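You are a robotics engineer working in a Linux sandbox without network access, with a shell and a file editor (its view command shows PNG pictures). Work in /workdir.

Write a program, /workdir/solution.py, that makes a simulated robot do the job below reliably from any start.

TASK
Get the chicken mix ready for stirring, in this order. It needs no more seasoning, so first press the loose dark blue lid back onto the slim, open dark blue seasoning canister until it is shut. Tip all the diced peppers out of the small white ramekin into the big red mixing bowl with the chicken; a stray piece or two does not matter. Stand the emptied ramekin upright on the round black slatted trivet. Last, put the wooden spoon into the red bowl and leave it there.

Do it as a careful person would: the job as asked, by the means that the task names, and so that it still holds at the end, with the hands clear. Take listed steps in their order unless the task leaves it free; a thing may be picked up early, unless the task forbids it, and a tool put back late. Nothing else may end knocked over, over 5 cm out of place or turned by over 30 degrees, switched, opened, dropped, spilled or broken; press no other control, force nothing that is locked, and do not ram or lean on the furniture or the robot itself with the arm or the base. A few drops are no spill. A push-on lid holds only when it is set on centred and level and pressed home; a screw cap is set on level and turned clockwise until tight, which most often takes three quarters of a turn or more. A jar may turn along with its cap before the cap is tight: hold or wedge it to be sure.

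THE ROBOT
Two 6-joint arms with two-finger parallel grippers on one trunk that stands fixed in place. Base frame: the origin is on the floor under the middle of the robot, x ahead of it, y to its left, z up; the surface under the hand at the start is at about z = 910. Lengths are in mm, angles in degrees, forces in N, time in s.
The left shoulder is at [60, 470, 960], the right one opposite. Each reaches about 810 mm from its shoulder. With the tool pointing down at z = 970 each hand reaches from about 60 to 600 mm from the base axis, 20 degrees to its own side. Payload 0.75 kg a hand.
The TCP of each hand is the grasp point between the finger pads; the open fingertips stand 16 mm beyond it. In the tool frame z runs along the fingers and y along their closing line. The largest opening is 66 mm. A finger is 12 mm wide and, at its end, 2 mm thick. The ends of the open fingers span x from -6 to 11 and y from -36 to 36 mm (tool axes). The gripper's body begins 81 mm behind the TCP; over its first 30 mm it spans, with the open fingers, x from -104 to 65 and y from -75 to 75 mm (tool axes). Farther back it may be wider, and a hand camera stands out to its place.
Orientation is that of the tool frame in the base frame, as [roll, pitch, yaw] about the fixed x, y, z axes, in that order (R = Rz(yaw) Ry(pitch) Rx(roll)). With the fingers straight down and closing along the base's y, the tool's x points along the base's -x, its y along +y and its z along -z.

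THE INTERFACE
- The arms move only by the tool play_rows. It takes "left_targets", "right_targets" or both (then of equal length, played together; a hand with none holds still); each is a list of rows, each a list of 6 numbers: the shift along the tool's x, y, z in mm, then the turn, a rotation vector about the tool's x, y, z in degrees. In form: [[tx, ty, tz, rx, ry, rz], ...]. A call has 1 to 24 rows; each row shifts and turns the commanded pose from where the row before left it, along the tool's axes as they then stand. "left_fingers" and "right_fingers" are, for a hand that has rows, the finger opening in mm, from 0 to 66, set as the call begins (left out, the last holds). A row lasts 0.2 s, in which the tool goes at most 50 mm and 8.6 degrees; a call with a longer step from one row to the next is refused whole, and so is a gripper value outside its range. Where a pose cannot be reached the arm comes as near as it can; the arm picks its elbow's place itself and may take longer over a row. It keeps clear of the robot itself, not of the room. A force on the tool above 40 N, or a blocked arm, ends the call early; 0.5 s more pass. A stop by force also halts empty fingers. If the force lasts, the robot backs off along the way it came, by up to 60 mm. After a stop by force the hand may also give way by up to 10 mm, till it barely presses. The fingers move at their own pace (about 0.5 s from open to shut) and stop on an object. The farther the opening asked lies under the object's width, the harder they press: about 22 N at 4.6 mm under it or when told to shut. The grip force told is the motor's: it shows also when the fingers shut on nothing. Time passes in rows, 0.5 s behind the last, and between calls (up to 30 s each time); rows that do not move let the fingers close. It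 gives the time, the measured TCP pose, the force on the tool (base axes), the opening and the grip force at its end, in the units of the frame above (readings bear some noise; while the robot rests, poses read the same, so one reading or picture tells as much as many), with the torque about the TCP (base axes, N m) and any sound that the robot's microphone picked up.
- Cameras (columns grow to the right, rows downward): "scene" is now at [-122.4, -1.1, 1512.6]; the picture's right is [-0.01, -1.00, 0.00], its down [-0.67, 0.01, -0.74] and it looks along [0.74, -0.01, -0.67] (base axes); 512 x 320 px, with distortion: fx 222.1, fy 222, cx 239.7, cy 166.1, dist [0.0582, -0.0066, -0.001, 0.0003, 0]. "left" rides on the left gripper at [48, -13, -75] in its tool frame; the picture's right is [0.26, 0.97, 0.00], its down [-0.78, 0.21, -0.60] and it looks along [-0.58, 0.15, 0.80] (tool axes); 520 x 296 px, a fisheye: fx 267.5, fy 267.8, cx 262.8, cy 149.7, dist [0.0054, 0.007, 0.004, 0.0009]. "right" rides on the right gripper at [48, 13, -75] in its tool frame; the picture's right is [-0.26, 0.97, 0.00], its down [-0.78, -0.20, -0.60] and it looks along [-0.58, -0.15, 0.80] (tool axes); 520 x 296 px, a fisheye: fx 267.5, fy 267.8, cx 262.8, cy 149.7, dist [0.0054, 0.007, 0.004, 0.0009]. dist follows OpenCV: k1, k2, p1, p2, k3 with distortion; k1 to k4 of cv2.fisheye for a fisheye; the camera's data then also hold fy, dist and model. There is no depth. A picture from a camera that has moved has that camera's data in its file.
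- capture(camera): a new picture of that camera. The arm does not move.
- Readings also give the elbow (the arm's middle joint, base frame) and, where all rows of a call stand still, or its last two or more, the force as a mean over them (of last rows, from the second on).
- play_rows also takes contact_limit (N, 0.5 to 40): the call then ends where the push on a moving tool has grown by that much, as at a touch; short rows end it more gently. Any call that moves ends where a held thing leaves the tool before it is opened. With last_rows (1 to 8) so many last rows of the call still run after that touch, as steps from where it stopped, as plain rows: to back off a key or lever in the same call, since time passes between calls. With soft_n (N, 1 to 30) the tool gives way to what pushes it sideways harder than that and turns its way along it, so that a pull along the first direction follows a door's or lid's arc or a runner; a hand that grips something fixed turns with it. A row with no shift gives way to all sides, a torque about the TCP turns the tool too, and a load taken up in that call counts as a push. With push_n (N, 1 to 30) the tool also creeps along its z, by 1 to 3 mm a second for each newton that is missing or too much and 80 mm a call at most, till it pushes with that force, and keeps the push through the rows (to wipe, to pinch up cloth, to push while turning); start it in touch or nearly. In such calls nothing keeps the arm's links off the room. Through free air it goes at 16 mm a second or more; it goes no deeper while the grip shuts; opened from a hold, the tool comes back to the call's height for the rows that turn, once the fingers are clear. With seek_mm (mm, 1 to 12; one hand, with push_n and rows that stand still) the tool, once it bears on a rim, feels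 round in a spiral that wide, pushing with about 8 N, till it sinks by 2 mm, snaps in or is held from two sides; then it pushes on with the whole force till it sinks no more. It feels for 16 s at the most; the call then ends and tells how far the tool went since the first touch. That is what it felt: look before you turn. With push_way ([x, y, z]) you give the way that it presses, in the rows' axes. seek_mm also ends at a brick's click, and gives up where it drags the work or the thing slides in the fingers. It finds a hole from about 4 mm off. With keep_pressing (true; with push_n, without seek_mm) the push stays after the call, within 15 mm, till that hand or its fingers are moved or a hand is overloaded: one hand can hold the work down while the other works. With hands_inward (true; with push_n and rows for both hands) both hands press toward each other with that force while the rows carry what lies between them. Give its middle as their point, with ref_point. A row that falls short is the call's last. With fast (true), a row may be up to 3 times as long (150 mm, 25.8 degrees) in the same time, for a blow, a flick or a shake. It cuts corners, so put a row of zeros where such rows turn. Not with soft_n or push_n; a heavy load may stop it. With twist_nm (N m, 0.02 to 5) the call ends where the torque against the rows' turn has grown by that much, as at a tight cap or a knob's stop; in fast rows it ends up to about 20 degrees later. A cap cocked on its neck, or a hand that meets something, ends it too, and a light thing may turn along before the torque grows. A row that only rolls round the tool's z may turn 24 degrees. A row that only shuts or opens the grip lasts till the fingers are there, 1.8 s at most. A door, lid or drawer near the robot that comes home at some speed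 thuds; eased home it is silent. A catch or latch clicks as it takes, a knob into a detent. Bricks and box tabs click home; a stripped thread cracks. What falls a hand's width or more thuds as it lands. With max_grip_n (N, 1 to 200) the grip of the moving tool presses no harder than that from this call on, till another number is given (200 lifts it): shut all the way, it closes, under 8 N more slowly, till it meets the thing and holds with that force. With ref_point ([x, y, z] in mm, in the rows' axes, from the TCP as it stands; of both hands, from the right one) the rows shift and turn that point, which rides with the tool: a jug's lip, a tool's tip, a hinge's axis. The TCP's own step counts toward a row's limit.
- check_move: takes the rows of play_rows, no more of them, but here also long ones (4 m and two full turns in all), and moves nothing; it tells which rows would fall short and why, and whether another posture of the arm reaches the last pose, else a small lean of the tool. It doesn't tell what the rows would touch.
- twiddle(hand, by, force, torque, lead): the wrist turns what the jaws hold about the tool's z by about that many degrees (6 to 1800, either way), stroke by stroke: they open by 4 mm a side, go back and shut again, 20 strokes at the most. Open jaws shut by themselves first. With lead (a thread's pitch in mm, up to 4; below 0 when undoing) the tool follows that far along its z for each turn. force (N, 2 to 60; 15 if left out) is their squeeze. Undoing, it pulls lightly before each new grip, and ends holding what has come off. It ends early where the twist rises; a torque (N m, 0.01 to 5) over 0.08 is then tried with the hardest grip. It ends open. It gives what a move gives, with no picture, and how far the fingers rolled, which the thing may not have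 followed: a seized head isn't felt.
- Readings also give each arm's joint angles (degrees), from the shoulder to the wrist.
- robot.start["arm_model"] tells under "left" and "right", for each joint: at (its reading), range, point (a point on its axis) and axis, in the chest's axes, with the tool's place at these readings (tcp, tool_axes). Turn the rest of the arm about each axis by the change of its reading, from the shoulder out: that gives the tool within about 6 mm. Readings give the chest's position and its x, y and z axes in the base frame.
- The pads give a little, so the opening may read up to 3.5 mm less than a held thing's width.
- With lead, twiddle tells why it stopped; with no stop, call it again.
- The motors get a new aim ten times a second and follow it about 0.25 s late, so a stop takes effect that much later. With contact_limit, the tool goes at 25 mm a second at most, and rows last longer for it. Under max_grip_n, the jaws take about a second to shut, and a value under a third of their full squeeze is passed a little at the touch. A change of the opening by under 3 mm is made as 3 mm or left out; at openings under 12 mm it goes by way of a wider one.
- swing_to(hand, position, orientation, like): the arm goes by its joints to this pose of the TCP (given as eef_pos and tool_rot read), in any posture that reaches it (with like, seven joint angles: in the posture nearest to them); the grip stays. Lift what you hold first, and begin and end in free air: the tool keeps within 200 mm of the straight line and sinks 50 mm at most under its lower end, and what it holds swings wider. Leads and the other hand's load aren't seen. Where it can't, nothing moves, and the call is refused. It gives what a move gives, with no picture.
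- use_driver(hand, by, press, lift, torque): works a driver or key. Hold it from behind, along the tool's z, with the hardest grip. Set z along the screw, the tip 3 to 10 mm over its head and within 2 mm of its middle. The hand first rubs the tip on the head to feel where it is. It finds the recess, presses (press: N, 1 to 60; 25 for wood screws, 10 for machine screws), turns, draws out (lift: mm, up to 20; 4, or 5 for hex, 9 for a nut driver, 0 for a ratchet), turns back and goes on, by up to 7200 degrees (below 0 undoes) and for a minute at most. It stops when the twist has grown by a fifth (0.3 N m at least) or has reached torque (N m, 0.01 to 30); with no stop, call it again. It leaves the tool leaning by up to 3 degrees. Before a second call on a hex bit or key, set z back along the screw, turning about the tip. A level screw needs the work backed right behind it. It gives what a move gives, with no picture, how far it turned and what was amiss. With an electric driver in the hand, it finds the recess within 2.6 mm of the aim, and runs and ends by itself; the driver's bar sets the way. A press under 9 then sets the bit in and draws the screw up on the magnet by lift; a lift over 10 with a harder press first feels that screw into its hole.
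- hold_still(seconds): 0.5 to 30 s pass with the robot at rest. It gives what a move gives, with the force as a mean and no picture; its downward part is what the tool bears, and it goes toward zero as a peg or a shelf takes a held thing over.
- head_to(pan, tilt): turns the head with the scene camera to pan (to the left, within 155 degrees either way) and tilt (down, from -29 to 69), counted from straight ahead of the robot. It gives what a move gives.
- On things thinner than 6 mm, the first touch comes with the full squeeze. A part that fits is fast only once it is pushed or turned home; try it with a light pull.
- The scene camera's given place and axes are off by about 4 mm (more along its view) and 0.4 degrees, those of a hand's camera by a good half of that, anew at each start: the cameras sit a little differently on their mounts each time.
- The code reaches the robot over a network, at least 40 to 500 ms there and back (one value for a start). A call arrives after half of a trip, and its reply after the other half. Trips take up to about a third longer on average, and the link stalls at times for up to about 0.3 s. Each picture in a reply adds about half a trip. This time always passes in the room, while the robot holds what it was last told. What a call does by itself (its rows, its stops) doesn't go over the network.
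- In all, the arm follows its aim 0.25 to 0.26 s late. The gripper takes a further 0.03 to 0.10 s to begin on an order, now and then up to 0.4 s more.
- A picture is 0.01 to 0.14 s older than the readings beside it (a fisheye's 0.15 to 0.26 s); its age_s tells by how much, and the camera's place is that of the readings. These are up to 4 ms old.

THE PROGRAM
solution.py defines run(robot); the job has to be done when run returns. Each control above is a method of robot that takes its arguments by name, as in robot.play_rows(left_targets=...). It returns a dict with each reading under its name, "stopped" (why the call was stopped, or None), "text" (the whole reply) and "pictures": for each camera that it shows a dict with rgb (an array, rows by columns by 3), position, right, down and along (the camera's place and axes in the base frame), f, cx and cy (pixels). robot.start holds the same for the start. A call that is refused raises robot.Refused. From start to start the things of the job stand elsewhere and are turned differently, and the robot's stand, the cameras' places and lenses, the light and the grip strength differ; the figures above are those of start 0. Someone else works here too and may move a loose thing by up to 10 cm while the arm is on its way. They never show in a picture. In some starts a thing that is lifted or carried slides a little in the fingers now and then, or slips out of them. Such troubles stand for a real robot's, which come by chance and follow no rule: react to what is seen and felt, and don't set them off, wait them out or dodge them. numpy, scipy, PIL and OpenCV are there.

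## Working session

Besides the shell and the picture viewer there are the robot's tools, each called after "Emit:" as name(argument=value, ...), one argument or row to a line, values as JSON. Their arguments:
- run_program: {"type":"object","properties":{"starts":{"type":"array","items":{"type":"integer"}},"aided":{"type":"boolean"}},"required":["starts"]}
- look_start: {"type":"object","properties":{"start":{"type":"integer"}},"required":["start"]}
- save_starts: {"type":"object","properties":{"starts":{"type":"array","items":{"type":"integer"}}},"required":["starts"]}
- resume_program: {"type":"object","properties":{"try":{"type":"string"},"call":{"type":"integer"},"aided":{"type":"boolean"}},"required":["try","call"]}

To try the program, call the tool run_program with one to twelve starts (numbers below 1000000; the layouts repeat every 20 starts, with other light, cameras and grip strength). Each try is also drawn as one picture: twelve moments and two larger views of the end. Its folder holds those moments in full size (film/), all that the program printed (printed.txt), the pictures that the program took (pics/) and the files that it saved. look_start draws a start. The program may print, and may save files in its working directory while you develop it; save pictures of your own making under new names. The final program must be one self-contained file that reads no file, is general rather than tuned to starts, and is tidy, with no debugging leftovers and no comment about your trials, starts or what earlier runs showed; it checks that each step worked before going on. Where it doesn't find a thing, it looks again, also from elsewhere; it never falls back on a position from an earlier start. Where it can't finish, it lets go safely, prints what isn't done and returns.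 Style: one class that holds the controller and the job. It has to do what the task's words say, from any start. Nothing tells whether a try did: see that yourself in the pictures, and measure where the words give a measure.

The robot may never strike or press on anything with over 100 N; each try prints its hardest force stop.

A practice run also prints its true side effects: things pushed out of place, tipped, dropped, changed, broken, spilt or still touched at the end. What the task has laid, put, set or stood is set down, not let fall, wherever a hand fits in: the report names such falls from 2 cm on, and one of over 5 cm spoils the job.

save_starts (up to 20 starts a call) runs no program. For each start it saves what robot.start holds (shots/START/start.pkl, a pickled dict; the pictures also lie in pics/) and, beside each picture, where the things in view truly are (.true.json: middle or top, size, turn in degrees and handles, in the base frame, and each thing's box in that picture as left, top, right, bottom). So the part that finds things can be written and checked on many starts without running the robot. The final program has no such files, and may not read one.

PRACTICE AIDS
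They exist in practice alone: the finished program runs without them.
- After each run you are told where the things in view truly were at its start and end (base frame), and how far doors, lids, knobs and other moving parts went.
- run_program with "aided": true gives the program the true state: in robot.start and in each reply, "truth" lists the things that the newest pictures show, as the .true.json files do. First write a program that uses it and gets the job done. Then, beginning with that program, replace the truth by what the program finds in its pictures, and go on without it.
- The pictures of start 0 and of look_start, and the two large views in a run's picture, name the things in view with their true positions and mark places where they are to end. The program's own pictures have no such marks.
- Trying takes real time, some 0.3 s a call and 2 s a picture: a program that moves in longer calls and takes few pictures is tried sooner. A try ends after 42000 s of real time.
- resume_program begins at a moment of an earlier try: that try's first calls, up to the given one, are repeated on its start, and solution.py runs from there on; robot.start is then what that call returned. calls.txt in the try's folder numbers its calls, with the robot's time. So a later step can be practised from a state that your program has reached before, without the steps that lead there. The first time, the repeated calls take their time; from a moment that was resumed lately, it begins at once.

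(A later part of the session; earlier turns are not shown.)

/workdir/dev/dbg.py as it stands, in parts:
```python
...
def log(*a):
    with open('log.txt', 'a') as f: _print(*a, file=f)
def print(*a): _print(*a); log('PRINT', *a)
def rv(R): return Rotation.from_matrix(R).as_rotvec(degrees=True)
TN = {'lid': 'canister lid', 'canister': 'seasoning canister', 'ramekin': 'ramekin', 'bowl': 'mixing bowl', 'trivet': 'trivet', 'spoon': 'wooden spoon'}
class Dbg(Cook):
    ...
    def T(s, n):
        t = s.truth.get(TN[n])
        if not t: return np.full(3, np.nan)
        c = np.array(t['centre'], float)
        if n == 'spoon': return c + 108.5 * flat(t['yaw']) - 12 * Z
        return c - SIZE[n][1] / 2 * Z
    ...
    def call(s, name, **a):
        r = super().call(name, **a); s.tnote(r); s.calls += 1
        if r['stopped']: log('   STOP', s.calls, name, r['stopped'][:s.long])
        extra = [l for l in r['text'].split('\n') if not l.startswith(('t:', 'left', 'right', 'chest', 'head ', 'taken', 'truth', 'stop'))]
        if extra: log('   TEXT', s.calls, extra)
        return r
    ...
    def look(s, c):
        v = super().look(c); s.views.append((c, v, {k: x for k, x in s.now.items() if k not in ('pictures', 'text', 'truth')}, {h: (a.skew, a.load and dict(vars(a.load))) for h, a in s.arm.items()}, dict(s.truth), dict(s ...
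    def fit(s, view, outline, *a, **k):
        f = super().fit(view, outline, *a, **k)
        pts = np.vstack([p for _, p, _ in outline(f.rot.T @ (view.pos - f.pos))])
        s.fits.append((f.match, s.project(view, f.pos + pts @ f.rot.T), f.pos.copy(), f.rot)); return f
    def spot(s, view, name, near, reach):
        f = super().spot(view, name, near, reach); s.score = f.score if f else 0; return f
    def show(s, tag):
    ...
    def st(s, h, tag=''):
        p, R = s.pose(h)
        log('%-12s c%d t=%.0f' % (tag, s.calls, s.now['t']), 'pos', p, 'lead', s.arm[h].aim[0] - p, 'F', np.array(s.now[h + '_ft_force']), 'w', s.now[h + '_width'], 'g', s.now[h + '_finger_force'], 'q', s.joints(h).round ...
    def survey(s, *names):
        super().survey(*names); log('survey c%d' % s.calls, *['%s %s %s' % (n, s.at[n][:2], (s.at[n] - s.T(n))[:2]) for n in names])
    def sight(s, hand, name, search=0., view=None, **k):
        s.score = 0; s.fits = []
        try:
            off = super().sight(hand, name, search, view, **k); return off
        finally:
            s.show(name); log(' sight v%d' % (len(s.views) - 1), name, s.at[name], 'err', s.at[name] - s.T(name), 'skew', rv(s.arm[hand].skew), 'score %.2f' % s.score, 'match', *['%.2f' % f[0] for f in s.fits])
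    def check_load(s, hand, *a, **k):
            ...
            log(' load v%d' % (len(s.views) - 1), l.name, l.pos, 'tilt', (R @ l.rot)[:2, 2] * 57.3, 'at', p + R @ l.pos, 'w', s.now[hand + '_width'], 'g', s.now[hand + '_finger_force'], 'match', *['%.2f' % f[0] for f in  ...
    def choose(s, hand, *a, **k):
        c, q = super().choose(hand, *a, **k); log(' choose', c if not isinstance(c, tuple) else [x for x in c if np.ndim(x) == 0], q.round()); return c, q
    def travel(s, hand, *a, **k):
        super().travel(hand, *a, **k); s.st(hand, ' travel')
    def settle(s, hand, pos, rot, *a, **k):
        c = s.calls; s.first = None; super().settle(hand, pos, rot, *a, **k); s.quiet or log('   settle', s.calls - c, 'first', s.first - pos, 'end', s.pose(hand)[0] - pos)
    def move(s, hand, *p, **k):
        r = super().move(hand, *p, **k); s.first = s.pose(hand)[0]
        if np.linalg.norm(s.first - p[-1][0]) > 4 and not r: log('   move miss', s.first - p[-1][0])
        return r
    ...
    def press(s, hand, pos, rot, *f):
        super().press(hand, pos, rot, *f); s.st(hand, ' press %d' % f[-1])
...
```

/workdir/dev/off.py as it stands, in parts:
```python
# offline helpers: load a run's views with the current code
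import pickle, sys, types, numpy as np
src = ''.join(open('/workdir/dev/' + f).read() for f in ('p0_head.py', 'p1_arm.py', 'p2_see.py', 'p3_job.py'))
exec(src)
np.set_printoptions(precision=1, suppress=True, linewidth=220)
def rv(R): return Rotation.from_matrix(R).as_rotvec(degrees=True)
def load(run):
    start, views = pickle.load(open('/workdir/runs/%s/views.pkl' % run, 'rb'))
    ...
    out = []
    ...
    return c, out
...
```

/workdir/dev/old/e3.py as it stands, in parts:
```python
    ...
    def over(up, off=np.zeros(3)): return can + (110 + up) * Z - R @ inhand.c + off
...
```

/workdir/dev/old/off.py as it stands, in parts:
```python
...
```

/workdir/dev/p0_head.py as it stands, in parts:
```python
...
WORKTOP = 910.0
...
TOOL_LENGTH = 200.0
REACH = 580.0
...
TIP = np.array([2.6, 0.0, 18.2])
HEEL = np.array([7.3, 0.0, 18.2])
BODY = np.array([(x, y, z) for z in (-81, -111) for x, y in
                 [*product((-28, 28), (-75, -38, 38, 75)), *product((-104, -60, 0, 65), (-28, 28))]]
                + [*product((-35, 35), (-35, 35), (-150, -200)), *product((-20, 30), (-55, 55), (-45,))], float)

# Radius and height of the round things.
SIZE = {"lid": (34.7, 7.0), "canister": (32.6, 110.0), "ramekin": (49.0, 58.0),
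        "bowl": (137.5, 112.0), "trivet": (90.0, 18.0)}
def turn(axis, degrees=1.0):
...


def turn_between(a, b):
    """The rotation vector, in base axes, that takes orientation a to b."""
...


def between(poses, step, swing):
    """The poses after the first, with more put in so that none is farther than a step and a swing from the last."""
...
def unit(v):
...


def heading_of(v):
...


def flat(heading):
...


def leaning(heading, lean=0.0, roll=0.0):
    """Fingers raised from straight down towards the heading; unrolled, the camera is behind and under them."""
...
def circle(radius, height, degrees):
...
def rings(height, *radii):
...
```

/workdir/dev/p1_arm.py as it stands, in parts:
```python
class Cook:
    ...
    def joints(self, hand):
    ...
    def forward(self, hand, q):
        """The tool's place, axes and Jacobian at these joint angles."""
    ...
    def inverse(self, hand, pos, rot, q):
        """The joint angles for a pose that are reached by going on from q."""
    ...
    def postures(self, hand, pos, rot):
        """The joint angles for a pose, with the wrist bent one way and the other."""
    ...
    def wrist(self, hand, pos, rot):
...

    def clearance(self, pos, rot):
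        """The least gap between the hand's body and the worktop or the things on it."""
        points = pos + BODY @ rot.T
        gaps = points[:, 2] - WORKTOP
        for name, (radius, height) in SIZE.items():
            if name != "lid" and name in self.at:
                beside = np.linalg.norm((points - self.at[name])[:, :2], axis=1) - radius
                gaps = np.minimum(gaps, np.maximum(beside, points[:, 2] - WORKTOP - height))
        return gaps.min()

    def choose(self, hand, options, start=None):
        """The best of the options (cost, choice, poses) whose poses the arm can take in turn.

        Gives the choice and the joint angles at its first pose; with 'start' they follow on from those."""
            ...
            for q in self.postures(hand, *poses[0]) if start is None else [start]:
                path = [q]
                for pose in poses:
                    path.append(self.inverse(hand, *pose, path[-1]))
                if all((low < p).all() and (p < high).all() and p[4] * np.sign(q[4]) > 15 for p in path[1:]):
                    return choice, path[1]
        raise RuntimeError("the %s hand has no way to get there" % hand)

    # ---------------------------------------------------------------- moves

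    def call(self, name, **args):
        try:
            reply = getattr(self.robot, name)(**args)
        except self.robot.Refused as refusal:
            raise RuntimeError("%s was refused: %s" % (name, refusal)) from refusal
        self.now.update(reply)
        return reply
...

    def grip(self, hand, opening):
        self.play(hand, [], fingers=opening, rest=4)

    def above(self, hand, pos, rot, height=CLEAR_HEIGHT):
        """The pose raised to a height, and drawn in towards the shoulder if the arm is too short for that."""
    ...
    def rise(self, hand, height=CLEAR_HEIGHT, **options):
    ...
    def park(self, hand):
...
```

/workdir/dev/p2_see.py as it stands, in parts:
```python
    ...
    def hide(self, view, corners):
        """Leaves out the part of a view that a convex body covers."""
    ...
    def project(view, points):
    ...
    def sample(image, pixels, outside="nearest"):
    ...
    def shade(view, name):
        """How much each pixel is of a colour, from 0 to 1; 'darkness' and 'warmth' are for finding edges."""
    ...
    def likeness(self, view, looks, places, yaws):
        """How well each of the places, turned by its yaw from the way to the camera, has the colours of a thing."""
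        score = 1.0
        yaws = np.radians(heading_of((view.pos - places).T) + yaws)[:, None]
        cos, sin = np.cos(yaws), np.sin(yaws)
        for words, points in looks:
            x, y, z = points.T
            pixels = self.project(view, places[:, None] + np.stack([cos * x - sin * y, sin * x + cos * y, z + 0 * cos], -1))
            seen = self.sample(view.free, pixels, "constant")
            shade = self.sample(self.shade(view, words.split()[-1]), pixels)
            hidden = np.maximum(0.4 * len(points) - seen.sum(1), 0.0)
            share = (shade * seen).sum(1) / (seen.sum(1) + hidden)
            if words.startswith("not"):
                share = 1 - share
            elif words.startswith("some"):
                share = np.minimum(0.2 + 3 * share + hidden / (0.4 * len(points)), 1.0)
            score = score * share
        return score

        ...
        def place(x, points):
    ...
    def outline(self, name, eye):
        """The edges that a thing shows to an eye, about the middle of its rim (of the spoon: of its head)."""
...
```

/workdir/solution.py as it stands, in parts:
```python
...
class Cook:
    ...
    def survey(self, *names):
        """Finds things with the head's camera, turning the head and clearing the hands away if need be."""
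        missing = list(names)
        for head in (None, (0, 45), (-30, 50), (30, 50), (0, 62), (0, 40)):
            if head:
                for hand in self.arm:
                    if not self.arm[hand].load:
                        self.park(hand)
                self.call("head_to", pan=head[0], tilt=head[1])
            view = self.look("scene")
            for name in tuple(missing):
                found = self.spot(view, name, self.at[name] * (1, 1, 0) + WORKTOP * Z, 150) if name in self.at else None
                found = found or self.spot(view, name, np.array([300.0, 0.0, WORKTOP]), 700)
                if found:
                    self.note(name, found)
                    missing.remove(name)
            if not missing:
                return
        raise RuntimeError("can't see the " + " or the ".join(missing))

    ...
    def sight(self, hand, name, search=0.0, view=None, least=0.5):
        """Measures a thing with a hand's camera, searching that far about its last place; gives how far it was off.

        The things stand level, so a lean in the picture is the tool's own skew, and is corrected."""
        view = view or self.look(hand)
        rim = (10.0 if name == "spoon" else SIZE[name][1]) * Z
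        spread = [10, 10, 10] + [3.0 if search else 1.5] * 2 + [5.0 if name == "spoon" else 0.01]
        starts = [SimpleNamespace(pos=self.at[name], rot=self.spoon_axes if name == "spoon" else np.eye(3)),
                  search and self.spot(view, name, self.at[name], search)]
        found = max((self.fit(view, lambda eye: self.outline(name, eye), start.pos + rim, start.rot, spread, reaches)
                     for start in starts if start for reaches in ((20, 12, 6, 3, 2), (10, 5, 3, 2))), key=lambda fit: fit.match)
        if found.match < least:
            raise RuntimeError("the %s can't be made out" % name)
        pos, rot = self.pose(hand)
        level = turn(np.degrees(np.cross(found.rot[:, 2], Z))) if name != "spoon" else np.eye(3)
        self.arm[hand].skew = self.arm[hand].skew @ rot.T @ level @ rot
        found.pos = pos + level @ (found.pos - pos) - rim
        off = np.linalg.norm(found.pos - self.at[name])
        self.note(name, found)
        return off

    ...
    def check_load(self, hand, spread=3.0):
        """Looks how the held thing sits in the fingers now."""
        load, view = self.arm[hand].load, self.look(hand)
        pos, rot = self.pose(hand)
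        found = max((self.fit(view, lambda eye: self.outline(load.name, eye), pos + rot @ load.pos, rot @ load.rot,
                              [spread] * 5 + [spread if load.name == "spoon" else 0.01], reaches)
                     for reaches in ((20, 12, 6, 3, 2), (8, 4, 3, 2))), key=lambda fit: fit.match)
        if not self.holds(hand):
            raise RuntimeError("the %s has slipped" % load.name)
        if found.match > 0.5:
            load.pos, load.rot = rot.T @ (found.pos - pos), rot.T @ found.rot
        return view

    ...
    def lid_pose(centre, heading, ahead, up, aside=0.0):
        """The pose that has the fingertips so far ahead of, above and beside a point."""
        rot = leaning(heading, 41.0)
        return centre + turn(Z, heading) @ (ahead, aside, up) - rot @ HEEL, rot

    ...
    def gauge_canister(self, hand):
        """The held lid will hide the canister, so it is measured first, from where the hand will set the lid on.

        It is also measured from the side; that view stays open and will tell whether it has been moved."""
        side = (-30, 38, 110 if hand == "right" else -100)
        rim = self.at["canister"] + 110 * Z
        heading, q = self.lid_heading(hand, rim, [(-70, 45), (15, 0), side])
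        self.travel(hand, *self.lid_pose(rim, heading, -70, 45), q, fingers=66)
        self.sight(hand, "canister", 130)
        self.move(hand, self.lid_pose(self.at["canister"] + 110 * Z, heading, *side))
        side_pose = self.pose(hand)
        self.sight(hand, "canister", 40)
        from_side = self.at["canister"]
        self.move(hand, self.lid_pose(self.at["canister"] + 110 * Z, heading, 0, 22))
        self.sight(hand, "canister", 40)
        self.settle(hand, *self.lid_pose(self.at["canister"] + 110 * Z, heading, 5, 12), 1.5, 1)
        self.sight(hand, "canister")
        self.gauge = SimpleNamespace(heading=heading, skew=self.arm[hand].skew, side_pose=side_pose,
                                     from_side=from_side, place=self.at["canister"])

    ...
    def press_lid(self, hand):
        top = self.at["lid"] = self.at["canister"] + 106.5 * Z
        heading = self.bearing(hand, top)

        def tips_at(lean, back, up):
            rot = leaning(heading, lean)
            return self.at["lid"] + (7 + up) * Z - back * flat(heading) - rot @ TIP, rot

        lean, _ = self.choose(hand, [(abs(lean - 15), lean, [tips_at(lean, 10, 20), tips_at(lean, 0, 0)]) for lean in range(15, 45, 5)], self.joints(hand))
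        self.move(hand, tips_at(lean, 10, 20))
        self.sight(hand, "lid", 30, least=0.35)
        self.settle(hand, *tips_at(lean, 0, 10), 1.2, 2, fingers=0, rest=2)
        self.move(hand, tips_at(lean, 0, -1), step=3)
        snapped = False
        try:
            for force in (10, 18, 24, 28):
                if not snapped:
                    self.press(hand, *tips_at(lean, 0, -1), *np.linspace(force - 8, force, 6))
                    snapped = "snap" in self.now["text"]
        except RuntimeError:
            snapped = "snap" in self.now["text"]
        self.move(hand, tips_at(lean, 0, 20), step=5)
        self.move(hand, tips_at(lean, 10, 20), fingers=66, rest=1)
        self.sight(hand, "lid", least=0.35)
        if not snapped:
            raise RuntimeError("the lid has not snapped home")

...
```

```bash
cd /workdir/dev; python3 - <<'EOF'
s=open('p0_head.py').read()
s=s.replace('''
# Radius and height''','''FINGERS = np.array([*product((5,), (-38, 38), (15, -15))], float)

# Radius and height''')
open('p0_head.py','w').write(s)
s=open('p1_arm.py').read()
a=s.index('    def clearance('); b=s.index('    def choose(')
s=s[:a]+'''    def clearance(self, pos, rot):
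        """The least gap between the hand and the worktop or the things on it, but for the one the fingers are at."""
        points = pos + np.vstack([BODY, FINGERS]) @ rot.T
        least = points[:len(BODY), 2].min() - WORKTOP
        held = [arm.load.name for arm in self.arm.values() if arm.load]
        for name in {"canister", "ramekin", "bowl", "trivet"}.intersection(self.at).difference(held):
            radius, height = SIZE[name]
            gaps = np.maximum(np.hypot(*(points - self.at[name]).T[:2]) - radius, points[:, 2] - WORKTOP - height)
            at_work = np.hypot(*(pos - self.at[name])[:2]) < radius + 10
            least = min(least, gaps[:len(BODY) if at_work else None].min())
        return least

'''+s[b:]
a=s.index('    def choose('); b=s.index('    # ---------------------------------------------------------------- moves')
s=s[:a]+'''    def ways(self, hand, options, start=None):
        """Of the options (cost, choice, poses), those whose poses the arm can take in turn, the best first.

        Yields the choice and the joint angles at its first pose; with 'start' these follow on from those."""
        ranked = []
        for cost, choice, poses in options:
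            spans = [np.linalg.norm(self.wrist(hand, *pose)) for pose in poses]
            if 170 < min(spans) and max(spans) < REACH + 20:
                gap = min(self.clearance(*pose) for pose in poses)
                strain = max(max(spans) - REACH + 10, 0) + max(220 - min(spans), 0) + 2 * max(20 - gap, 0)
                ranked += [(cost + strain, choice, poses)] * int(gap > 3)
        for _, choice, poses in sorted(ranked, key=lambda option: option[0]):
            for q in self.postures(hand, *poses[0]) if start is None else [start]:
                q = self.inverse(hand, *poses[0], q) if start is None else q
                if self.can_follow(hand, q, poses):
                    yield choice, q

    def can_follow(self, hand, q, poses):
        """Whether the joints get through the poses from q, within their limits and with the wrist never straight."""
        low, high = (self.arm[hand].limits + (6, -6)).T
        bent = np.sign(q[4])
        for pose in between([self.forward(hand, q)[:2], *poses], 150.0, 25.0):
            q = self.inverse(hand, *pose, q)
            if not ((low < q).all() and (q < high).all() and q[4] * bent > 15):
                return False
        return True

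    def choose(self, hand, options, start=None):
        for way in self.ways(hand, options, start):
            return way
        raise RuntimeError("the %s hand has no way to get there" % hand)

'''+s[b:]
s=s.replace("                q = self.inverse(hand, *poses[0], q) if start is None else q\n","")
s=s.replace('''    def grip(self''','''    def lower(self, hand, pos, rot, doubt=8.0):
        """Goes down to about this pose until the hand, or what it holds, is borne; then takes the push off."""
        self.move(hand, (pos + (doubt + 4) * Z, rot), step=12)
        self.move(hand, (pos + doubt * Z, rot), step=2)
        pos, free = self.pose(hand)
        for down in np.arange(3.0, 2 * doubt + 6, 3.0):
            self.move(hand, (pos - down * Z, free), step=2)
            if self.pose(hand)[0][2] > pos[2] - down + 3.5:
                break
        self.move(hand, self.pose(hand))

    def grip(self''')
open('p1_arm.py','w').write(s)
EOF
cat > p3_job.py <<'EOF'
    # ---------------------------------------------------------------- finding things

    def survey(self, *names):
        """Finds things with the head's camera, turning the head and clearing the hands away if need be."""
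        missing = list(names)
        for head in (None, (0, 45), (-30, 50), (30, 50), (0, 62), (0, 40)):
            if head:
                for hand in self.arm:
                    if not self.arm[hand].load:
                        self.park(hand)
                self.call("head_to", pan=head[0], tilt=head[1])
            view = self.look("scene")
            for name in tuple(missing):
                found = self.spot(view, name, self.at[name] * (1, 1, 0) + WORKTOP * Z, 150) if name in self.at else None
                found = found or self.spot(view, name, np.array([300.0, 0.0, WORKTOP]), 700)
                if found:
                    self.note(name, found)
                    missing.remove(name)
            if not missing:
                return
        raise RuntimeError("can't see the " + " or the ".join(missing))

    def has_moved(self, name):
        """Whether the head's camera, looking past the arm, shows a big thing away from its last place."""
        found = self.spot(self.look("scene"), name, self.at[name], 130)
        if found and np.linalg.norm(found.pos - self.at[name]) > 22:
            self.note(name, found)
            return True
        return False

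    def note(self, name, found):
        self.at[name] = found.pos
        if name == "spoon":
            self.spoon_axes = found.rot

    def best_fit(self, view, name, starts, spread):
        """The fit of a thing's outline that matches best, from these poses."""
        best = None
        for start, reaches in product(starts, ((10, 5, 3, 2), (20, 12, 6, 3, 2))):
            found = self.fit(view, lambda eye: self.outline(name, eye), *start, spread, reaches)
            best = found if not best or found.match > best.match else best
            if best.match > 0.9:
                break
        return best

    def sight(self, hand, name, search=0.0, view=None, least=0.6):
        """Measures a thing with a hand's camera, searching that far about its last place; gives how far it was off.

        The things stand level, so a lean in the picture is the tool's own skew, and is corrected."""
        view = view or self.look(hand)
        rim = (10.0 if name == "spoon" else SIZE[name][1]) * Z
        starts = [(self.at[name] + rim, self.spoon_axes if name == "spoon" else np.eye(3))]
        seen = search and self.spot(view, name, self.at[name], search)
        if seen:
            starts += [(view.pos + far * (seen.pos + rim - view.pos), seen.rot) for far in (1.0, 1.15, 0.87)]
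        tilt = 3.0 if search else 1.5
        found = self.best_fit(view, name, starts, [10, 10, 10, tilt, tilt, 5.0 if name == "spoon" else 0.01])
        if found.match < least:
            raise RuntimeError("the %s can't be made out" % name)
        pos, rot = self.pose(hand)
        level = turn(np.degrees(np.cross(found.rot[:, 2], Z))) if name != "spoon" else np.eye(3)
        self.arm[hand].skew = self.arm[hand].skew @ rot.T @ level @ rot
        found.pos = pos + level @ (found.pos - pos) - rim
        off = np.linalg.norm(found.pos - self.at[name])
        self.note(name, found)
        return off

    # ---------------------------------------------------------------- holding things

    def hand_for(self, name):
        return "left" if self.at[name][1] > 0 else "right"

    def take_up(self, hand, name, opening, rim, axes=np.eye(3)):
        """Notes how a thing sits in the hand that has just shut on it, and the opening that will free it."""
        pos, rot = self.pose(hand)
        self.arm[hand].load = SimpleNamespace(name=name, opening=opening, pos=rot.T @ (rim - pos), rot=rot.T @ axes, taken_at=(pos, rot))
        if not self.holds(hand):
            raise RuntimeError("the fingers have missed the %s" % name)

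    def holds(self, hand):
        return bool(self.arm[hand].load) and self.now[hand + "_width"] > 1.0 and self.now[hand + "_finger_force"] > 3.0

    def check_load(self, hand, spread=3.0):
        """Looks how the held thing sits in the fingers now."""
        load, view = self.arm[hand].load, self.look(hand)
        if not self.holds(hand):
            raise RuntimeError("the %s has slipped" % load.name)
        pos, rot = self.pose(hand)
        found = self.best_fit(view, load.name, [(pos + rot @ load.pos, rot @ load.rot)], [spread] * 5 + [spread if load.name == "spoon" else 0.01])
        if found.match > 0.5:
            load.pos, load.rot = rot.T @ (found.pos - pos), rot.T @ found.rot
        return view

    def let_go(self, hand):
        """Opens the fingers and draws them away from the thing."""
        load, self.arm[hand].load = self.arm[hand].load, None
        self.grip(hand, load.opening)
        if self.now[hand + "_finger_force"] > 2.0:
            # The gripper leaves out very small changes, so the opening is asked for again from farther in.
            self.grip(hand, self.now[hand + "_width"] - 3.5)
            self.grip(hand, load.opening)
        pos, rot = self.pose(hand)
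        if load.name == "lid":
            ahead = unit(rot[:, 2] * (1, 1, 0))
            self.move(hand, (pos + 5 * ahead, rot), (pos + 8 * ahead + 14 * Z, rot), step=3)
        else:
            self.move(hand, (pos + 40 * Z, rot), step=8)

    def put_back(self, hand):
        """Sets what the hand still holds down where it came from."""
        load = self.arm[hand].load
        if self.holds(hand):
            pos, rot = load.taken_at
            if np.linalg.norm((self.pose(hand)[0] - pos)[:2]) > 15:
                self.rise(hand, 1090.0, step=15)
                self.move(hand, self.above(hand, pos, rot, 1090.0), step=20)
            self.move(hand, (pos + 12 * Z, rot), step=15)
            self.move(hand, (pos + Z, rot), step=3)
        self.let_go(hand)

    # ---------------------------------------------------------------- the lid
    # The lid is wider than the jaws open. They take it by a chord, leaning so that their edges reach towards its middle.

    @staticmethod
    def lid_pose(centre, heading, ahead, up, aside=0.0):
        """The pose that has the fingertips so far ahead of, above and beside a point."""
        rot = leaning(heading, 41.0)
        return centre + turn(Z, heading) @ (ahead, aside, up) - rot @ HEEL, rot

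    def lid_heading(self, hand, centre, stations):
        options = []
        for offset in range(-100, 101, 10):
            heading = self.bearing(hand, centre) + offset
            poses = [self.lid_pose(centre, heading, *station) for station in stations]
            options.append((0.2 * abs(offset + 20), heading, poses))
        return self.choose(hand, options)

    def put_lid_on(self):
        self.survey("canister", "lid", "bowl")
        hand = self.hand_for("lid")
        self.gauge_canister(hand)
        self.take_lid(hand)
        self.set_lid(hand)

    def gauge_canister(self, hand):
        """The held lid will hide the canister, so it is measured first, from where the hand will set the lid on.

        It is also measured from the side; that view stays open and will tell whether it has been moved."""
        side = (-30, 38, 110 if hand == "right" else -110)

        def at(*station):
            return self.lid_pose(self.at["canister"] + 110 * Z, heading, *station)

        heading, q = self.lid_heading(hand, self.at["canister"] + 110 * Z, [(-70, 45), (15, 0), side])
        self.travel(hand, *at(-70, 45), q, fingers=66)
        self.sight(hand, "canister", 130)
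        self.move(hand, at(-10, 22))
        self.sight(hand, "canister", 60)
        self.settle(hand, *at(5, 12), 1.5, 1)
        self.sight(hand, "canister")
        gauge = self.gauge = SimpleNamespace(heading=heading, skew=self.arm[hand].skew, place=self.at["canister"], side_pose=at(*side))
        self.move(hand, at(0, 25), gauge.side_pose)
        if self.sight(hand, "canister", 40) > 25:
            raise RuntimeError("the canister has been moved")
        gauge.from_side, self.at["canister"] = self.at["canister"], gauge.place

    def take_lid(self, hand):
        def at(*station):
            return self.lid_pose(self.at["lid"], heading, *station)

        heading, q = self.lid_heading(hand, self.at["lid"], [(-50, 55), (30, 0), (7, 0)])
        self.travel(hand, *at(-50, 55), q, fingers=66)
        self.sight(hand, "lid", 130)
        for _ in range(3):
            self.move(hand, at(0, 22))
            self.sight(hand, "lid", 60)
            self.settle(hand, *at(8, 13), 1.5, 1)
            self.sight(hand, "lid")
            self.move(hand, at(30, 11), at(30, 3), step=10)
            self.settle(hand, *at(26, 0), 1.2, 1, step=3)
            self.move(hand, at(12, -2.5), step=3)
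            self.grip(hand, 62.5)
            pos, rot = self.pose(hand)
            if self.now[hand + "_width"] > 64.3 and self.now[hand + "_finger_force"] > 5:
                return self.take_up(hand, "lid", 66, pos + rot @ HEEL - 16.5 * flat(heading) + 7 * Z)
            self.grip(hand, 66)
            self.move(hand, (pos + 6 * flat(heading), rot), (pos + 8 * flat(heading) + 14 * Z, rot), step=4)
        raise RuntimeError("the lid won't go deep enough into the fingers")

    def set_lid(self, hand):
        arm, gauge = self.arm[hand], self.gauge
        arm.skew = gauge.skew
        self.rise(hand, gauge.side_pose[0][2], step=15)
        self.move(hand, gauge.side_pose, step=20, swing=4)
        view = self.check_load(hand)
        pos, rot = self.pose(hand)
        self.hide(view, pos + (arm.load.pos + np.vstack([rings(0, 36), rings(-7, 36)]) @ arm.load.rot.T) @ rot.T)
        self.at["canister"] = gauge.from_side
        if self.sight(hand, "canister", 130, view, 0.5) > 14:
            raise RuntimeError("the canister has been moved")
        self.at["canister"], arm.skew, rot = gauge.place, gauge.skew, leaning(gauge.heading, 41.0)

        def lid_at(up):
            return self.at["canister"] + (117 + up) * Z - rot @ arm.load.pos, rot

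        self.move(hand, lid_at(22), lid_at(10), step=15)
        self.check_load(hand)
        for up, within, tries in ((4, 0.5, 4), (1, 0.6, 2), (-2, 1.0, 0)):
            self.settle(hand, *lid_at(up), within, tries, step=2)
        self.check_load(hand)
        self.let_go(hand)
        self.at["lid"] = self.at["canister"] + 106.5 * Z

    def press_lid(self):
        hand = self.hand_for("lid")
        heading = self.bearing(hand, self.at["lid"])

        def tips_at(lean, back, up):
            rot = leaning(heading, lean)
            return self.at["lid"] + (7 + up) * Z - back * flat(heading) - rot @ TIP, rot

        lean, q = self.choose(hand, [(lean, lean, [tips_at(lean, 10, 22), tips_at(lean, 0, 0)]) for lean in range(15, 45, 5)])
        self.travel(hand, *tips_at(lean, 10, 22), q, fingers=66)
        self.sight(hand, "lid", 130, least=0.35)
        self.settle(hand, *tips_at(lean, 0, 10), 1.2, 2, fingers=0, rest=2)
        self.move(hand, tips_at(lean, 0, -1), step=3)
        try:
            for force in (10, 18, 24, 28):
                self.press(hand, *tips_at(lean, 0, -1), *np.linspace(force - 8, force, 6))
                if "snap" in self.now["text"]:
                    break
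        except RuntimeError as stop:
            print("pressing ended early:", stop)
        snapped = "snap" in self.now["text"]
        self.move(hand, tips_at(lean, 0, 22), step=5)
        if not snapped:
            raise RuntimeError("the lid has not snapped home")

    # ---------------------------------------------------------------- the ramekin
    # It is pinched by its wall, with the hand's camera looking into it, and is tipped by rolling the hand over.

    @staticmethod
    def pinch(foot, heading, side, up=0.0):
        """The pose that pinches the wall of a ramekin standing at 'foot', which then is on that side (left: 1) of the fingers."""
        rot = leaning(heading, 45.0, 180.0)
        return foot + turn(Z, heading) @ (9.0, -46.0 * side, 58.0 - 19.0 + up) - rot @ TIP, rot

    def pouring(self, hand, start, side, rim, axes):
        """The ways to tip a ramekin, whose rim and axes are given in the tool's, over the bowl, from the pose 'start'."""
        bowl, shape = self.at["bowl"], rim + np.vstack([rings(0, 49), rings(-58, 45)]) @ axes.T
        bearing = self.bearing(hand, bowl)
        for short, offset in product((0, 20, 40), range(-90, 91, 15)):
            poses = []
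            for part in np.linspace(0, 1, 7):
                rot = leaning(bearing + offset, 45 + 52 * part ** 1.5, 180 * (1 - side * part))
                height = WORKTOP + 112 - min((BODY @ rot.T)[:, 2].min() - 21, (shape @ rot.T)[:, 2].min() - 30 * (1 - 2 * part))
                poses.append(((bowl - short * flat(bearing) - rot @ rim) * (1, 1, 0) + height * Z, rot))
            yield 0.5 * short + 0.1 * abs(offset), poses, [self.above(hand, *start, poses[0][0][2]), *poses]

    def standing(self, hand, start, rim, axes):
        """The ways to stand a held ramekin on the trivet, from the pose 'start'."""
        level = turn(np.degrees(np.cross(start[1] @ axes[:, 2], Z))) @ start[1]
        for yaw in range(-120, 121, 15):
            rot = turn(Z, yaw) @ level
            pos = self.at["trivet"] + (18 + 58) * Z - rot @ rim
            outward = abs((pos - TOOL_LENGTH * rot[:, 2])[1]) - abs(self.arm[hand].shoulder[1])
            yield 0.1 * abs(yaw) + 0.3 * max(outward, 0), (pos, rot), [(pos * (1, 1, 0) + start[0][2] * Z, rot), (pos, rot)]

    def take_ramekin(self):
        self.survey("ramekin", "bowl", "trivet")
        hand = self.hand_for("ramekin")
        foot, options = self.at["ramekin"], []
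        for offset, side in product(range(-100, 101, 10), (1, -1)):
            heading = self.bearing(hand, foot) + offset
            options.append((0.1 * abs(offset), (heading, side), [self.pinch(foot, heading, side, up) for up in (70, 0)]))
        for (heading, side), q in self.ways(hand, options):
            pos, rot = self.pinch(foot, heading, side)
            held = rot.T @ (foot + 58 * Z - pos), rot.T
            if any(self.ways(hand, self.pouring(hand, (pos, rot), side, *held), q)):
                break
        else:
            raise RuntimeError("no grip on the ramekin would let it be tipped")
        self.travel(hand, *self.pinch(foot, heading, side, 70), q, fingers=18)
        self.sight(hand, "ramekin", 130)
        self.settle(hand, *self.pinch(self.at["ramekin"], heading, side, 33), 1.5, 1)
        self.sight(hand, "ramekin", 40)
        self.settle(hand, *self.pinch(self.at["ramekin"], heading, side, 25), 1.0, 2)
        self.move(hand, self.pinch(self.at["ramekin"], heading, side), step=5)
        self.grip(hand, 0)
        self.take_up(hand, "ramekin", 18, self.at["ramekin"] + 58 * Z)
        self.side = side
        self.move(hand, self.pinch(self.at["ramekin"], heading, side, 20), step=5)
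        self.check_load(hand, 5.0)

    def peppers_left(self, hand):
        """The share of the ramekin's inside that still has the colour of peppers."""
        view, load = self.check_load(hand), self.arm[hand].load
        pos, rot = self.pose(hand)
        inside = np.vstack([circle(radius, 0.0, np.arange(0, 360, 100 / radius)) for radius in np.arange(1, 43, 1.7)])
        pixels = self.project(view, pos + (load.pos + inside @ load.rot.T) @ rot.T)
        seen = self.sample(view.free, pixels, "constant") > 0.9
        return (self.sample(self.shade(view, "pepper"), pixels)[seen] > 0.6).mean()

    def tip_peppers(self):
        self.take_ramekin()
        hand = self.hand_for("ramekin")
        load = self.arm[hand].load
        self.rise(hand, 1100.0, step=15)
        self.survey("bowl")
        for _ in range(3):
            poses, _ = self.choose(hand, self.pouring(hand, self.pose(hand), self.side, load.pos, load.rot), self.joints(hand))
            self.move(hand, self.above(hand, *self.pose(hand), poses[0][0][2]), poses[0], step=20, swing=4)
            if not self.has_moved("bowl"):
                break
        self.check_load(hand)
        self.move(hand, *poses[1:], step=12, swing=3.5)
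        for _ in range(4):
            if self.peppers_left(hand) < 0.02:
                break
            self.move(hand, *[poses[-2], poses[-1]] * 2, swing=7)
        left = self.peppers_left(hand)
        self.move(hand, *poses[-2::-1], step=20)
        if left > 0.05:
            raise RuntimeError("peppers are still in the ramekin")

    def stand_ramekin(self):
        hand = self.hand_for("ramekin")
        if not self.arm[hand].load:
            self.take_ramekin()
            self.rise(hand, 1100.0, step=15)
        load = self.arm[hand].load
        self.check_load(hand)
        self.survey("trivet")
        for _ in range(3):
            (pos, rot), _ = self.choose(hand, self.standing(hand, self.pose(hand), load.pos, load.rot), self.joints(hand))
            self.move(hand, self.above(hand, pos, rot, self.pose(hand)[0][2]), step=25)
            if not self.has_moved("trivet"):
                break
        self.move(hand, (pos + 25 * Z, rot), step=20)
        self.check_load(hand)
        rot = turn(np.degrees(np.cross(rot @ load.rot[:, 2], Z))) @ rot
        self.lower(hand, self.at["trivet"] + (18 + 58) * Z - rot @ load.pos, rot, 12.0)
        self.at["ramekin"] = self.pose(hand)[0] + rot @ load.pos - 58 * Z
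        self.let_go(hand)
        if self.sight(hand, "ramekin") > 20:
            raise RuntimeError("the ramekin doesn't stand where it was set")

    # ---------------------------------------------------------------- the spoon

    def spoon_grip(self, along, flip, lean, roll, up=0.0):
        """The pose that holds the handle so far from the head, leaning along the handle and rolled about it."""
        axes = turn(Z, heading_of(self.spoon_axes[:, 0]))
        rot = axes @ turn(X, roll) @ leaning(0.0, lean, flip)
        return self.at["spoon"] + axes @ (-along, 0, 10) + (9.0 - TIP[2]) * rot[:, 2] - TIP[0] * rot[:, 0] + up * Z, rot

    def laying(self, hand, start, head, axes):
        """The ways to lay a held spoon with its head on the food and its handle on the bowl's rim."""
        for yaw, roll, past in product(range(0, 360, 15), range(-45, 46, 15), (20, 0)):
            spoon = turn(Z, yaw) @ turn(Y, 20.0) @ turn(X, roll)
            rot = spoon @ axes.T
            pos = self.at["bowl"] + (112 + 6) * Z - 133 * flat(yaw) + (142 + past) * spoon[:, 0] - rot @ head
            cost = 0.4 * abs(roll) - 0.4 * past + 0.03 * np.linalg.norm(turn_between(start[1], rot))
            yield cost, (pos, rot), [self.above(hand, *start, 1080.0), self.above(hand, pos, rot, 1080.0), (pos, rot)]

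    def take_spoon(self, hand):
        options = [(0.2 * (grip[0] - 88) + 0.2 * abs(grip[2]) + 0.8 * abs(grip[3]), grip, [self.spoon_grip(*grip, up) for up in (60, 0)])
                   for grip in product((88, 125), (0, 180), range(-30, 46, 15), range(-24, 25, 8))]
        for grip, q in self.ways(hand, options):
            pos, rot = self.spoon_grip(*grip)
            if any(self.ways(hand, self.laying(hand, (pos, rot), rot.T @ (self.at["spoon"] + 10 * Z - pos), rot.T @ self.spoon_axes), q)):
                break
        else:
            raise RuntimeError("no grip on the spoon would get it to the bowl")
        self.travel(hand, *self.above(hand, *self.spoon_grip(*grip), 1030.0), q, fingers=28)
        self.sight(hand, "spoon", 130)
        self.settle(hand, *self.spoon_grip(*grip, 30), 1.5, 1)
        self.sight(hand, "spoon", 30)
        self.lower(hand, *self.spoon_grip(*grip, 3), 5.0)
        self.grip(hand, 0)
        self.take_up(hand, "spoon", 28, self.at["spoon"] + 10 * Z, self.spoon_axes)
        self.move(hand, self.spoon_grip(*grip, 30), step=6)
        self.check_load(hand)

    def lay_spoon(self):
        self.park("left")
        self.survey("spoon", "bowl", "canister")
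        hand = self.hand_for("spoon")
        self.take_spoon(hand)
        load = self.arm[hand].load
        self.rise(hand, 1080.0, step=20)
        self.check_load(hand)
        self.has_moved("bowl")
        for _ in range(3):
            (pos, rot), _ = self.choose(hand, self.laying(hand, self.pose(hand), load.pos, load.rot), self.joints(hand))
            self.move(hand, self.above(hand, pos, rot, 1090.0), step=25)
            if not self.has_moved("bowl"):
                break
        self.check_load(hand)
        self.lower(hand, pos, rot, 14.0)
        self.let_go(hand)

    # ---------------------------------------------------------------- the job

    def recover(self):
        for hand, arm in self.arm.items():
            if arm.load:
                self.put_back(hand)
            self.park(hand)

    def run(self):
        steps = [("set the lid on the canister", self.put_lid_on), ("press the lid shut", self.press_lid),
                 ("tip the peppers into the bowl", self.tip_peppers), ("stand the ramekin on the trivet", self.stand_ramekin),
                 ("put the spoon into the bowl", self.lay_spoon)]
        for words, step in steps:
            step()
            if step == self.press_lid:
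                self.recover()
        self.recover()
EOF
python3 - <<'EOF'
s=open('dbg.py').read()
s=s.replace("    def travel(s, hand","""    def lower(s, hand, pos, rot, *a):
        c = s.calls; super().lower(hand, pos, rot, *a); log(' lower', s.calls - c, 'calls, end', s.pose(hand)[0] - pos)
    def peppers_left(s, hand):
        x = super().peppers_left(hand); log(' peppers %.3f' % x); return x
    def has_moved(s, n):
        a = s.at[n]; r = super().has_moved(n); log(' moved', n, r, s.last - a, 'score %.2f' % s.score); return r
    def travel(s, hand""").replace("s.score = f.score if f else 0;","s.score = f.score if f else 0; s.last = f.pos if f else np.full(3, np.nan);")
s=s.replace("def sight(s, hand, name, search=0., view=None, **k):","def sight(s, hand, name, search=0., view=None, *a, **k):").replace("super().sight(hand, name, search, view, **k)","super().sight(hand, name, search, view, *a, **k)")
s=s.replace("log(' choose', c if not isinstance(c, tuple) else [x for x in c if np.ndim(x) == 0], q.round())","log(' choose', c if np.isscalar(c) else '', q.round())")
s=s.replace("*['%.2f' % f[0] for f in s.fits]","'%.2f/%d' % (max([0] + [f[0] for f in s.fits]), len(s.fits))")
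open('dbg.py','w').write(s)
EOF
cat > t_plan.py <<'EOF'
exec(open('off.py').read())
import time
c,V=load('021_start5')
base=dict(canister=(400,-280),lid=(340,-380),ramekin=(360,190),bowl=(400,-50),trivet=(340,360),spoon=(537,-453))
for d in ((0,0),(0,100),(0,-50),(100,100),(50,0),(50,-50)):
    c.at={k:np.array([v[0]+d[0],v[1]+d[1],910.]) for k,v in base.items()}; c.spoon_axes=turn(Z,-89)
    t=time.time(); hand='left'; foot=c.at['ramekin']; options=[]; c.arm[hand].load=None
    for offset, side in product(range(-100, 101, 10), (1, -1)):
        heading = c.bearing(hand, foot) + offset
        options.append((0.1 * abs(offset), (heading, side), [c.pinch(foot, heading, side, up) for up in (70, 0)]))
    for (heading, side), q in c.ways(hand, options):
        pos, rot = c.pinch(foot, heading, side); held = rot.T @ (foot + 58 * Z - pos), rot.T
        w=next(c.ways(hand, c.pouring(hand, (pos, rot), side, *held), q),None)
        if w: break
    else: print(d,'no pour',time.time()-t); continue
    poses=w[0]; qq=q
    print(d,'off',round(heading-c.bearing(hand,foot)),side,q.round(),'%.1fs'%(time.time()-t))
    for p,r in between([(pos,rot),poses[0]],100,20): qq=c.inverse(hand,p,r,qq)
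    q0=qq
    for p,r in poses:
        qq=c.inverse(hand,p,r,qq); u=r@held[1][:,2]; rim=p+r@held[0]; low=rim+44*unit(-Z+u[2]*u+1e-6)
        if d==(0,0) or p is poses[-1][0]: print('    ',p.round(),'tilt %.0f'%np.degrees(np.arccos(min(u[2],1))),'lip',(low-c.at['bowl']).round(),qq.round(),'span %.0f'%np.linalg.norm(c.wrist(hand,p,r)))
    c.arm[hand].load=types.SimpleNamespace(name='ramekin')
    w=next(c.ways(hand,c.standing(hand,poses[0],*held),q0),None); print('    stand',w and (w[0][0].round(),round(heading_of(w[0][1][:,2]))))
    t=time.time(); hand='right'
    options = [(0.2 * (grip[0] - 88) + 0.2 * abs(grip[2]) + 0.8 * abs(grip[3]), grip, [c.spoon_grip(*grip, up) for up in (60, 0)])
                   for grip in product((88, 125), (0, 180), range(-30, 46, 15), range(-24, 25, 8))]
    for grip, q in c.ways(hand, options):
        pos, rot = c.spoon_grip(*grip); ax=rot.T @ c.spoon_axes
        w=next(c.ways(hand, c.laying(hand, (pos, rot), rot.T @ (c.at["spoon"] + 10 * Z - pos), ax), q),None)
        if w: sp=w[0][1]@ax; print('    spoon',grip,q.round(),'lay',w[0][0].round(),'yaw %.0f roll %.0f'%(heading_of(sp[:,0]),np.degrees(np.arcsin(sp[2,1]/.94))),'%.1fs'%(time.time()-t)); break
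    else: print('    no spoon',time.time()-t)
EOF
python3 t_plan.py
```

```text
(0, 0) off -10 -1 [ 29. -12. 120.  32.  34. 135.] 0.1s
     [ 431.  -13. 1102.] tilt 0 lip [ 14.  42. 225.] [ 47.  25.  58.  21.  57. 150.] span 556
     [ 435.  -30. 1122.] tilt 22 lip [-52.  18. 186.] [ 47.  27.  52.  22.  57. 121.] span 568
     [ 426.  -44. 1132.] tilt 46 lip [-41.  24. 163.] [49. 25. 58. 26. 48. 88.] span 556
     [ 405.  -51. 1123.] tilt 72 lip [-24.  22. 131.] [51. 19. 73. 38. 32. 47.] span 520
     [ 380.  -51. 1103.] tilt 98 lip [ -6.  13. 107.] [ 53.  15.  89.  80.  19. -25.] span 472
     [ 357.  -49. 1105.] tilt 123 lip [  5.  -1. 127.] [  54.   13.   99.  132.   24. -107.] span 437
     [ 345.  -48. 1121.] tilt 142 lip [ -0. -16. 174.] [  56.   14.  103.  154.   38. -157.] span 421
    stand (array([356., 404., 978.]), -27)
    spoon (88, 0, 0, 0) [ 12.  26.  66.   0.  88. 101.] lay [ 400.    8. 1010.] yaw -90 roll 0 0.1s
(0, 100) off 0 1 [  44.  -26.  133.  -18.   31. -155.] 0.0s
     [ 427.   87. 1121.] tilt 142 lip [ 28. -20. 174.] [  52.    4.  117. -155.   42.  159.] span 364
    stand (array([342., 414., 978.]), 9)
    spoon (88, 0, 0, 8) [ 24.  27.  65.  -3.  80. 114.] lay [ 332.   85. 1017.] yaw -30 roll 15 0.7s
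(0, -50) off -10 -1 [ 35.  -5. 113.  30.  33. 137.] 0.1s
     [ 335.  -79. 1121.] tilt 142 lip [-11.   1. 174.] [  58.   18.   97.  152.   36. -155.] span 442
    stand (array([383., 328., 978.]), -74)
    spoon (88, 0, 0, 0) [ 6. 25. 69.  0. 86. 95.] lay [ 429.  -50. 1010.] yaw -120 roll 0 0.2s
(100, 100) off -10 -1 [ 11.  -7. 115.  31.  33. 137.] 0.1s
     [ 461.   26. 1121.] tilt 142 lip [ 18. -30. 174.] [  43.   16.  101.  153.   37. -156.] span 428
    stand (array([445., 506., 978.]), -14)
    no spoon 1.686028003692627
(50, 0) off -10 -1 [ 26.  -5. 113.  30.  33. 137.] 0.1s
     [ 383.  -36. 1121.] tilt 142 lip [-11.  -0. 174.] [  52.   16.  101.  153.   37. -156.] span 429
    stand (array([403., 405., 978.]), -23)
    spoon (88, 0, 0, 8) [ 12.  31.  58.  -1.  82. 101.] lay [ 420.   -0. 1010.] yaw -60 roll 0 0.5s
(50, -50) off -20 1 [  42.   -3.  111. -151.  -32.  -40.] 0.4s
     [ 471.  -52. 1121.] tilt 142 lip [-11.   0. 174.] [ 44.  29.  80. -48. -37.  45.] span 500
    stand (array([345., 300., 978.]), -71)
    spoon (88, 180, -15, 0) [  0.  37.  50.  15.  93. -90.] lay [ 450.  -21. 1019.] yaw -90 roll 0 0.3s
```

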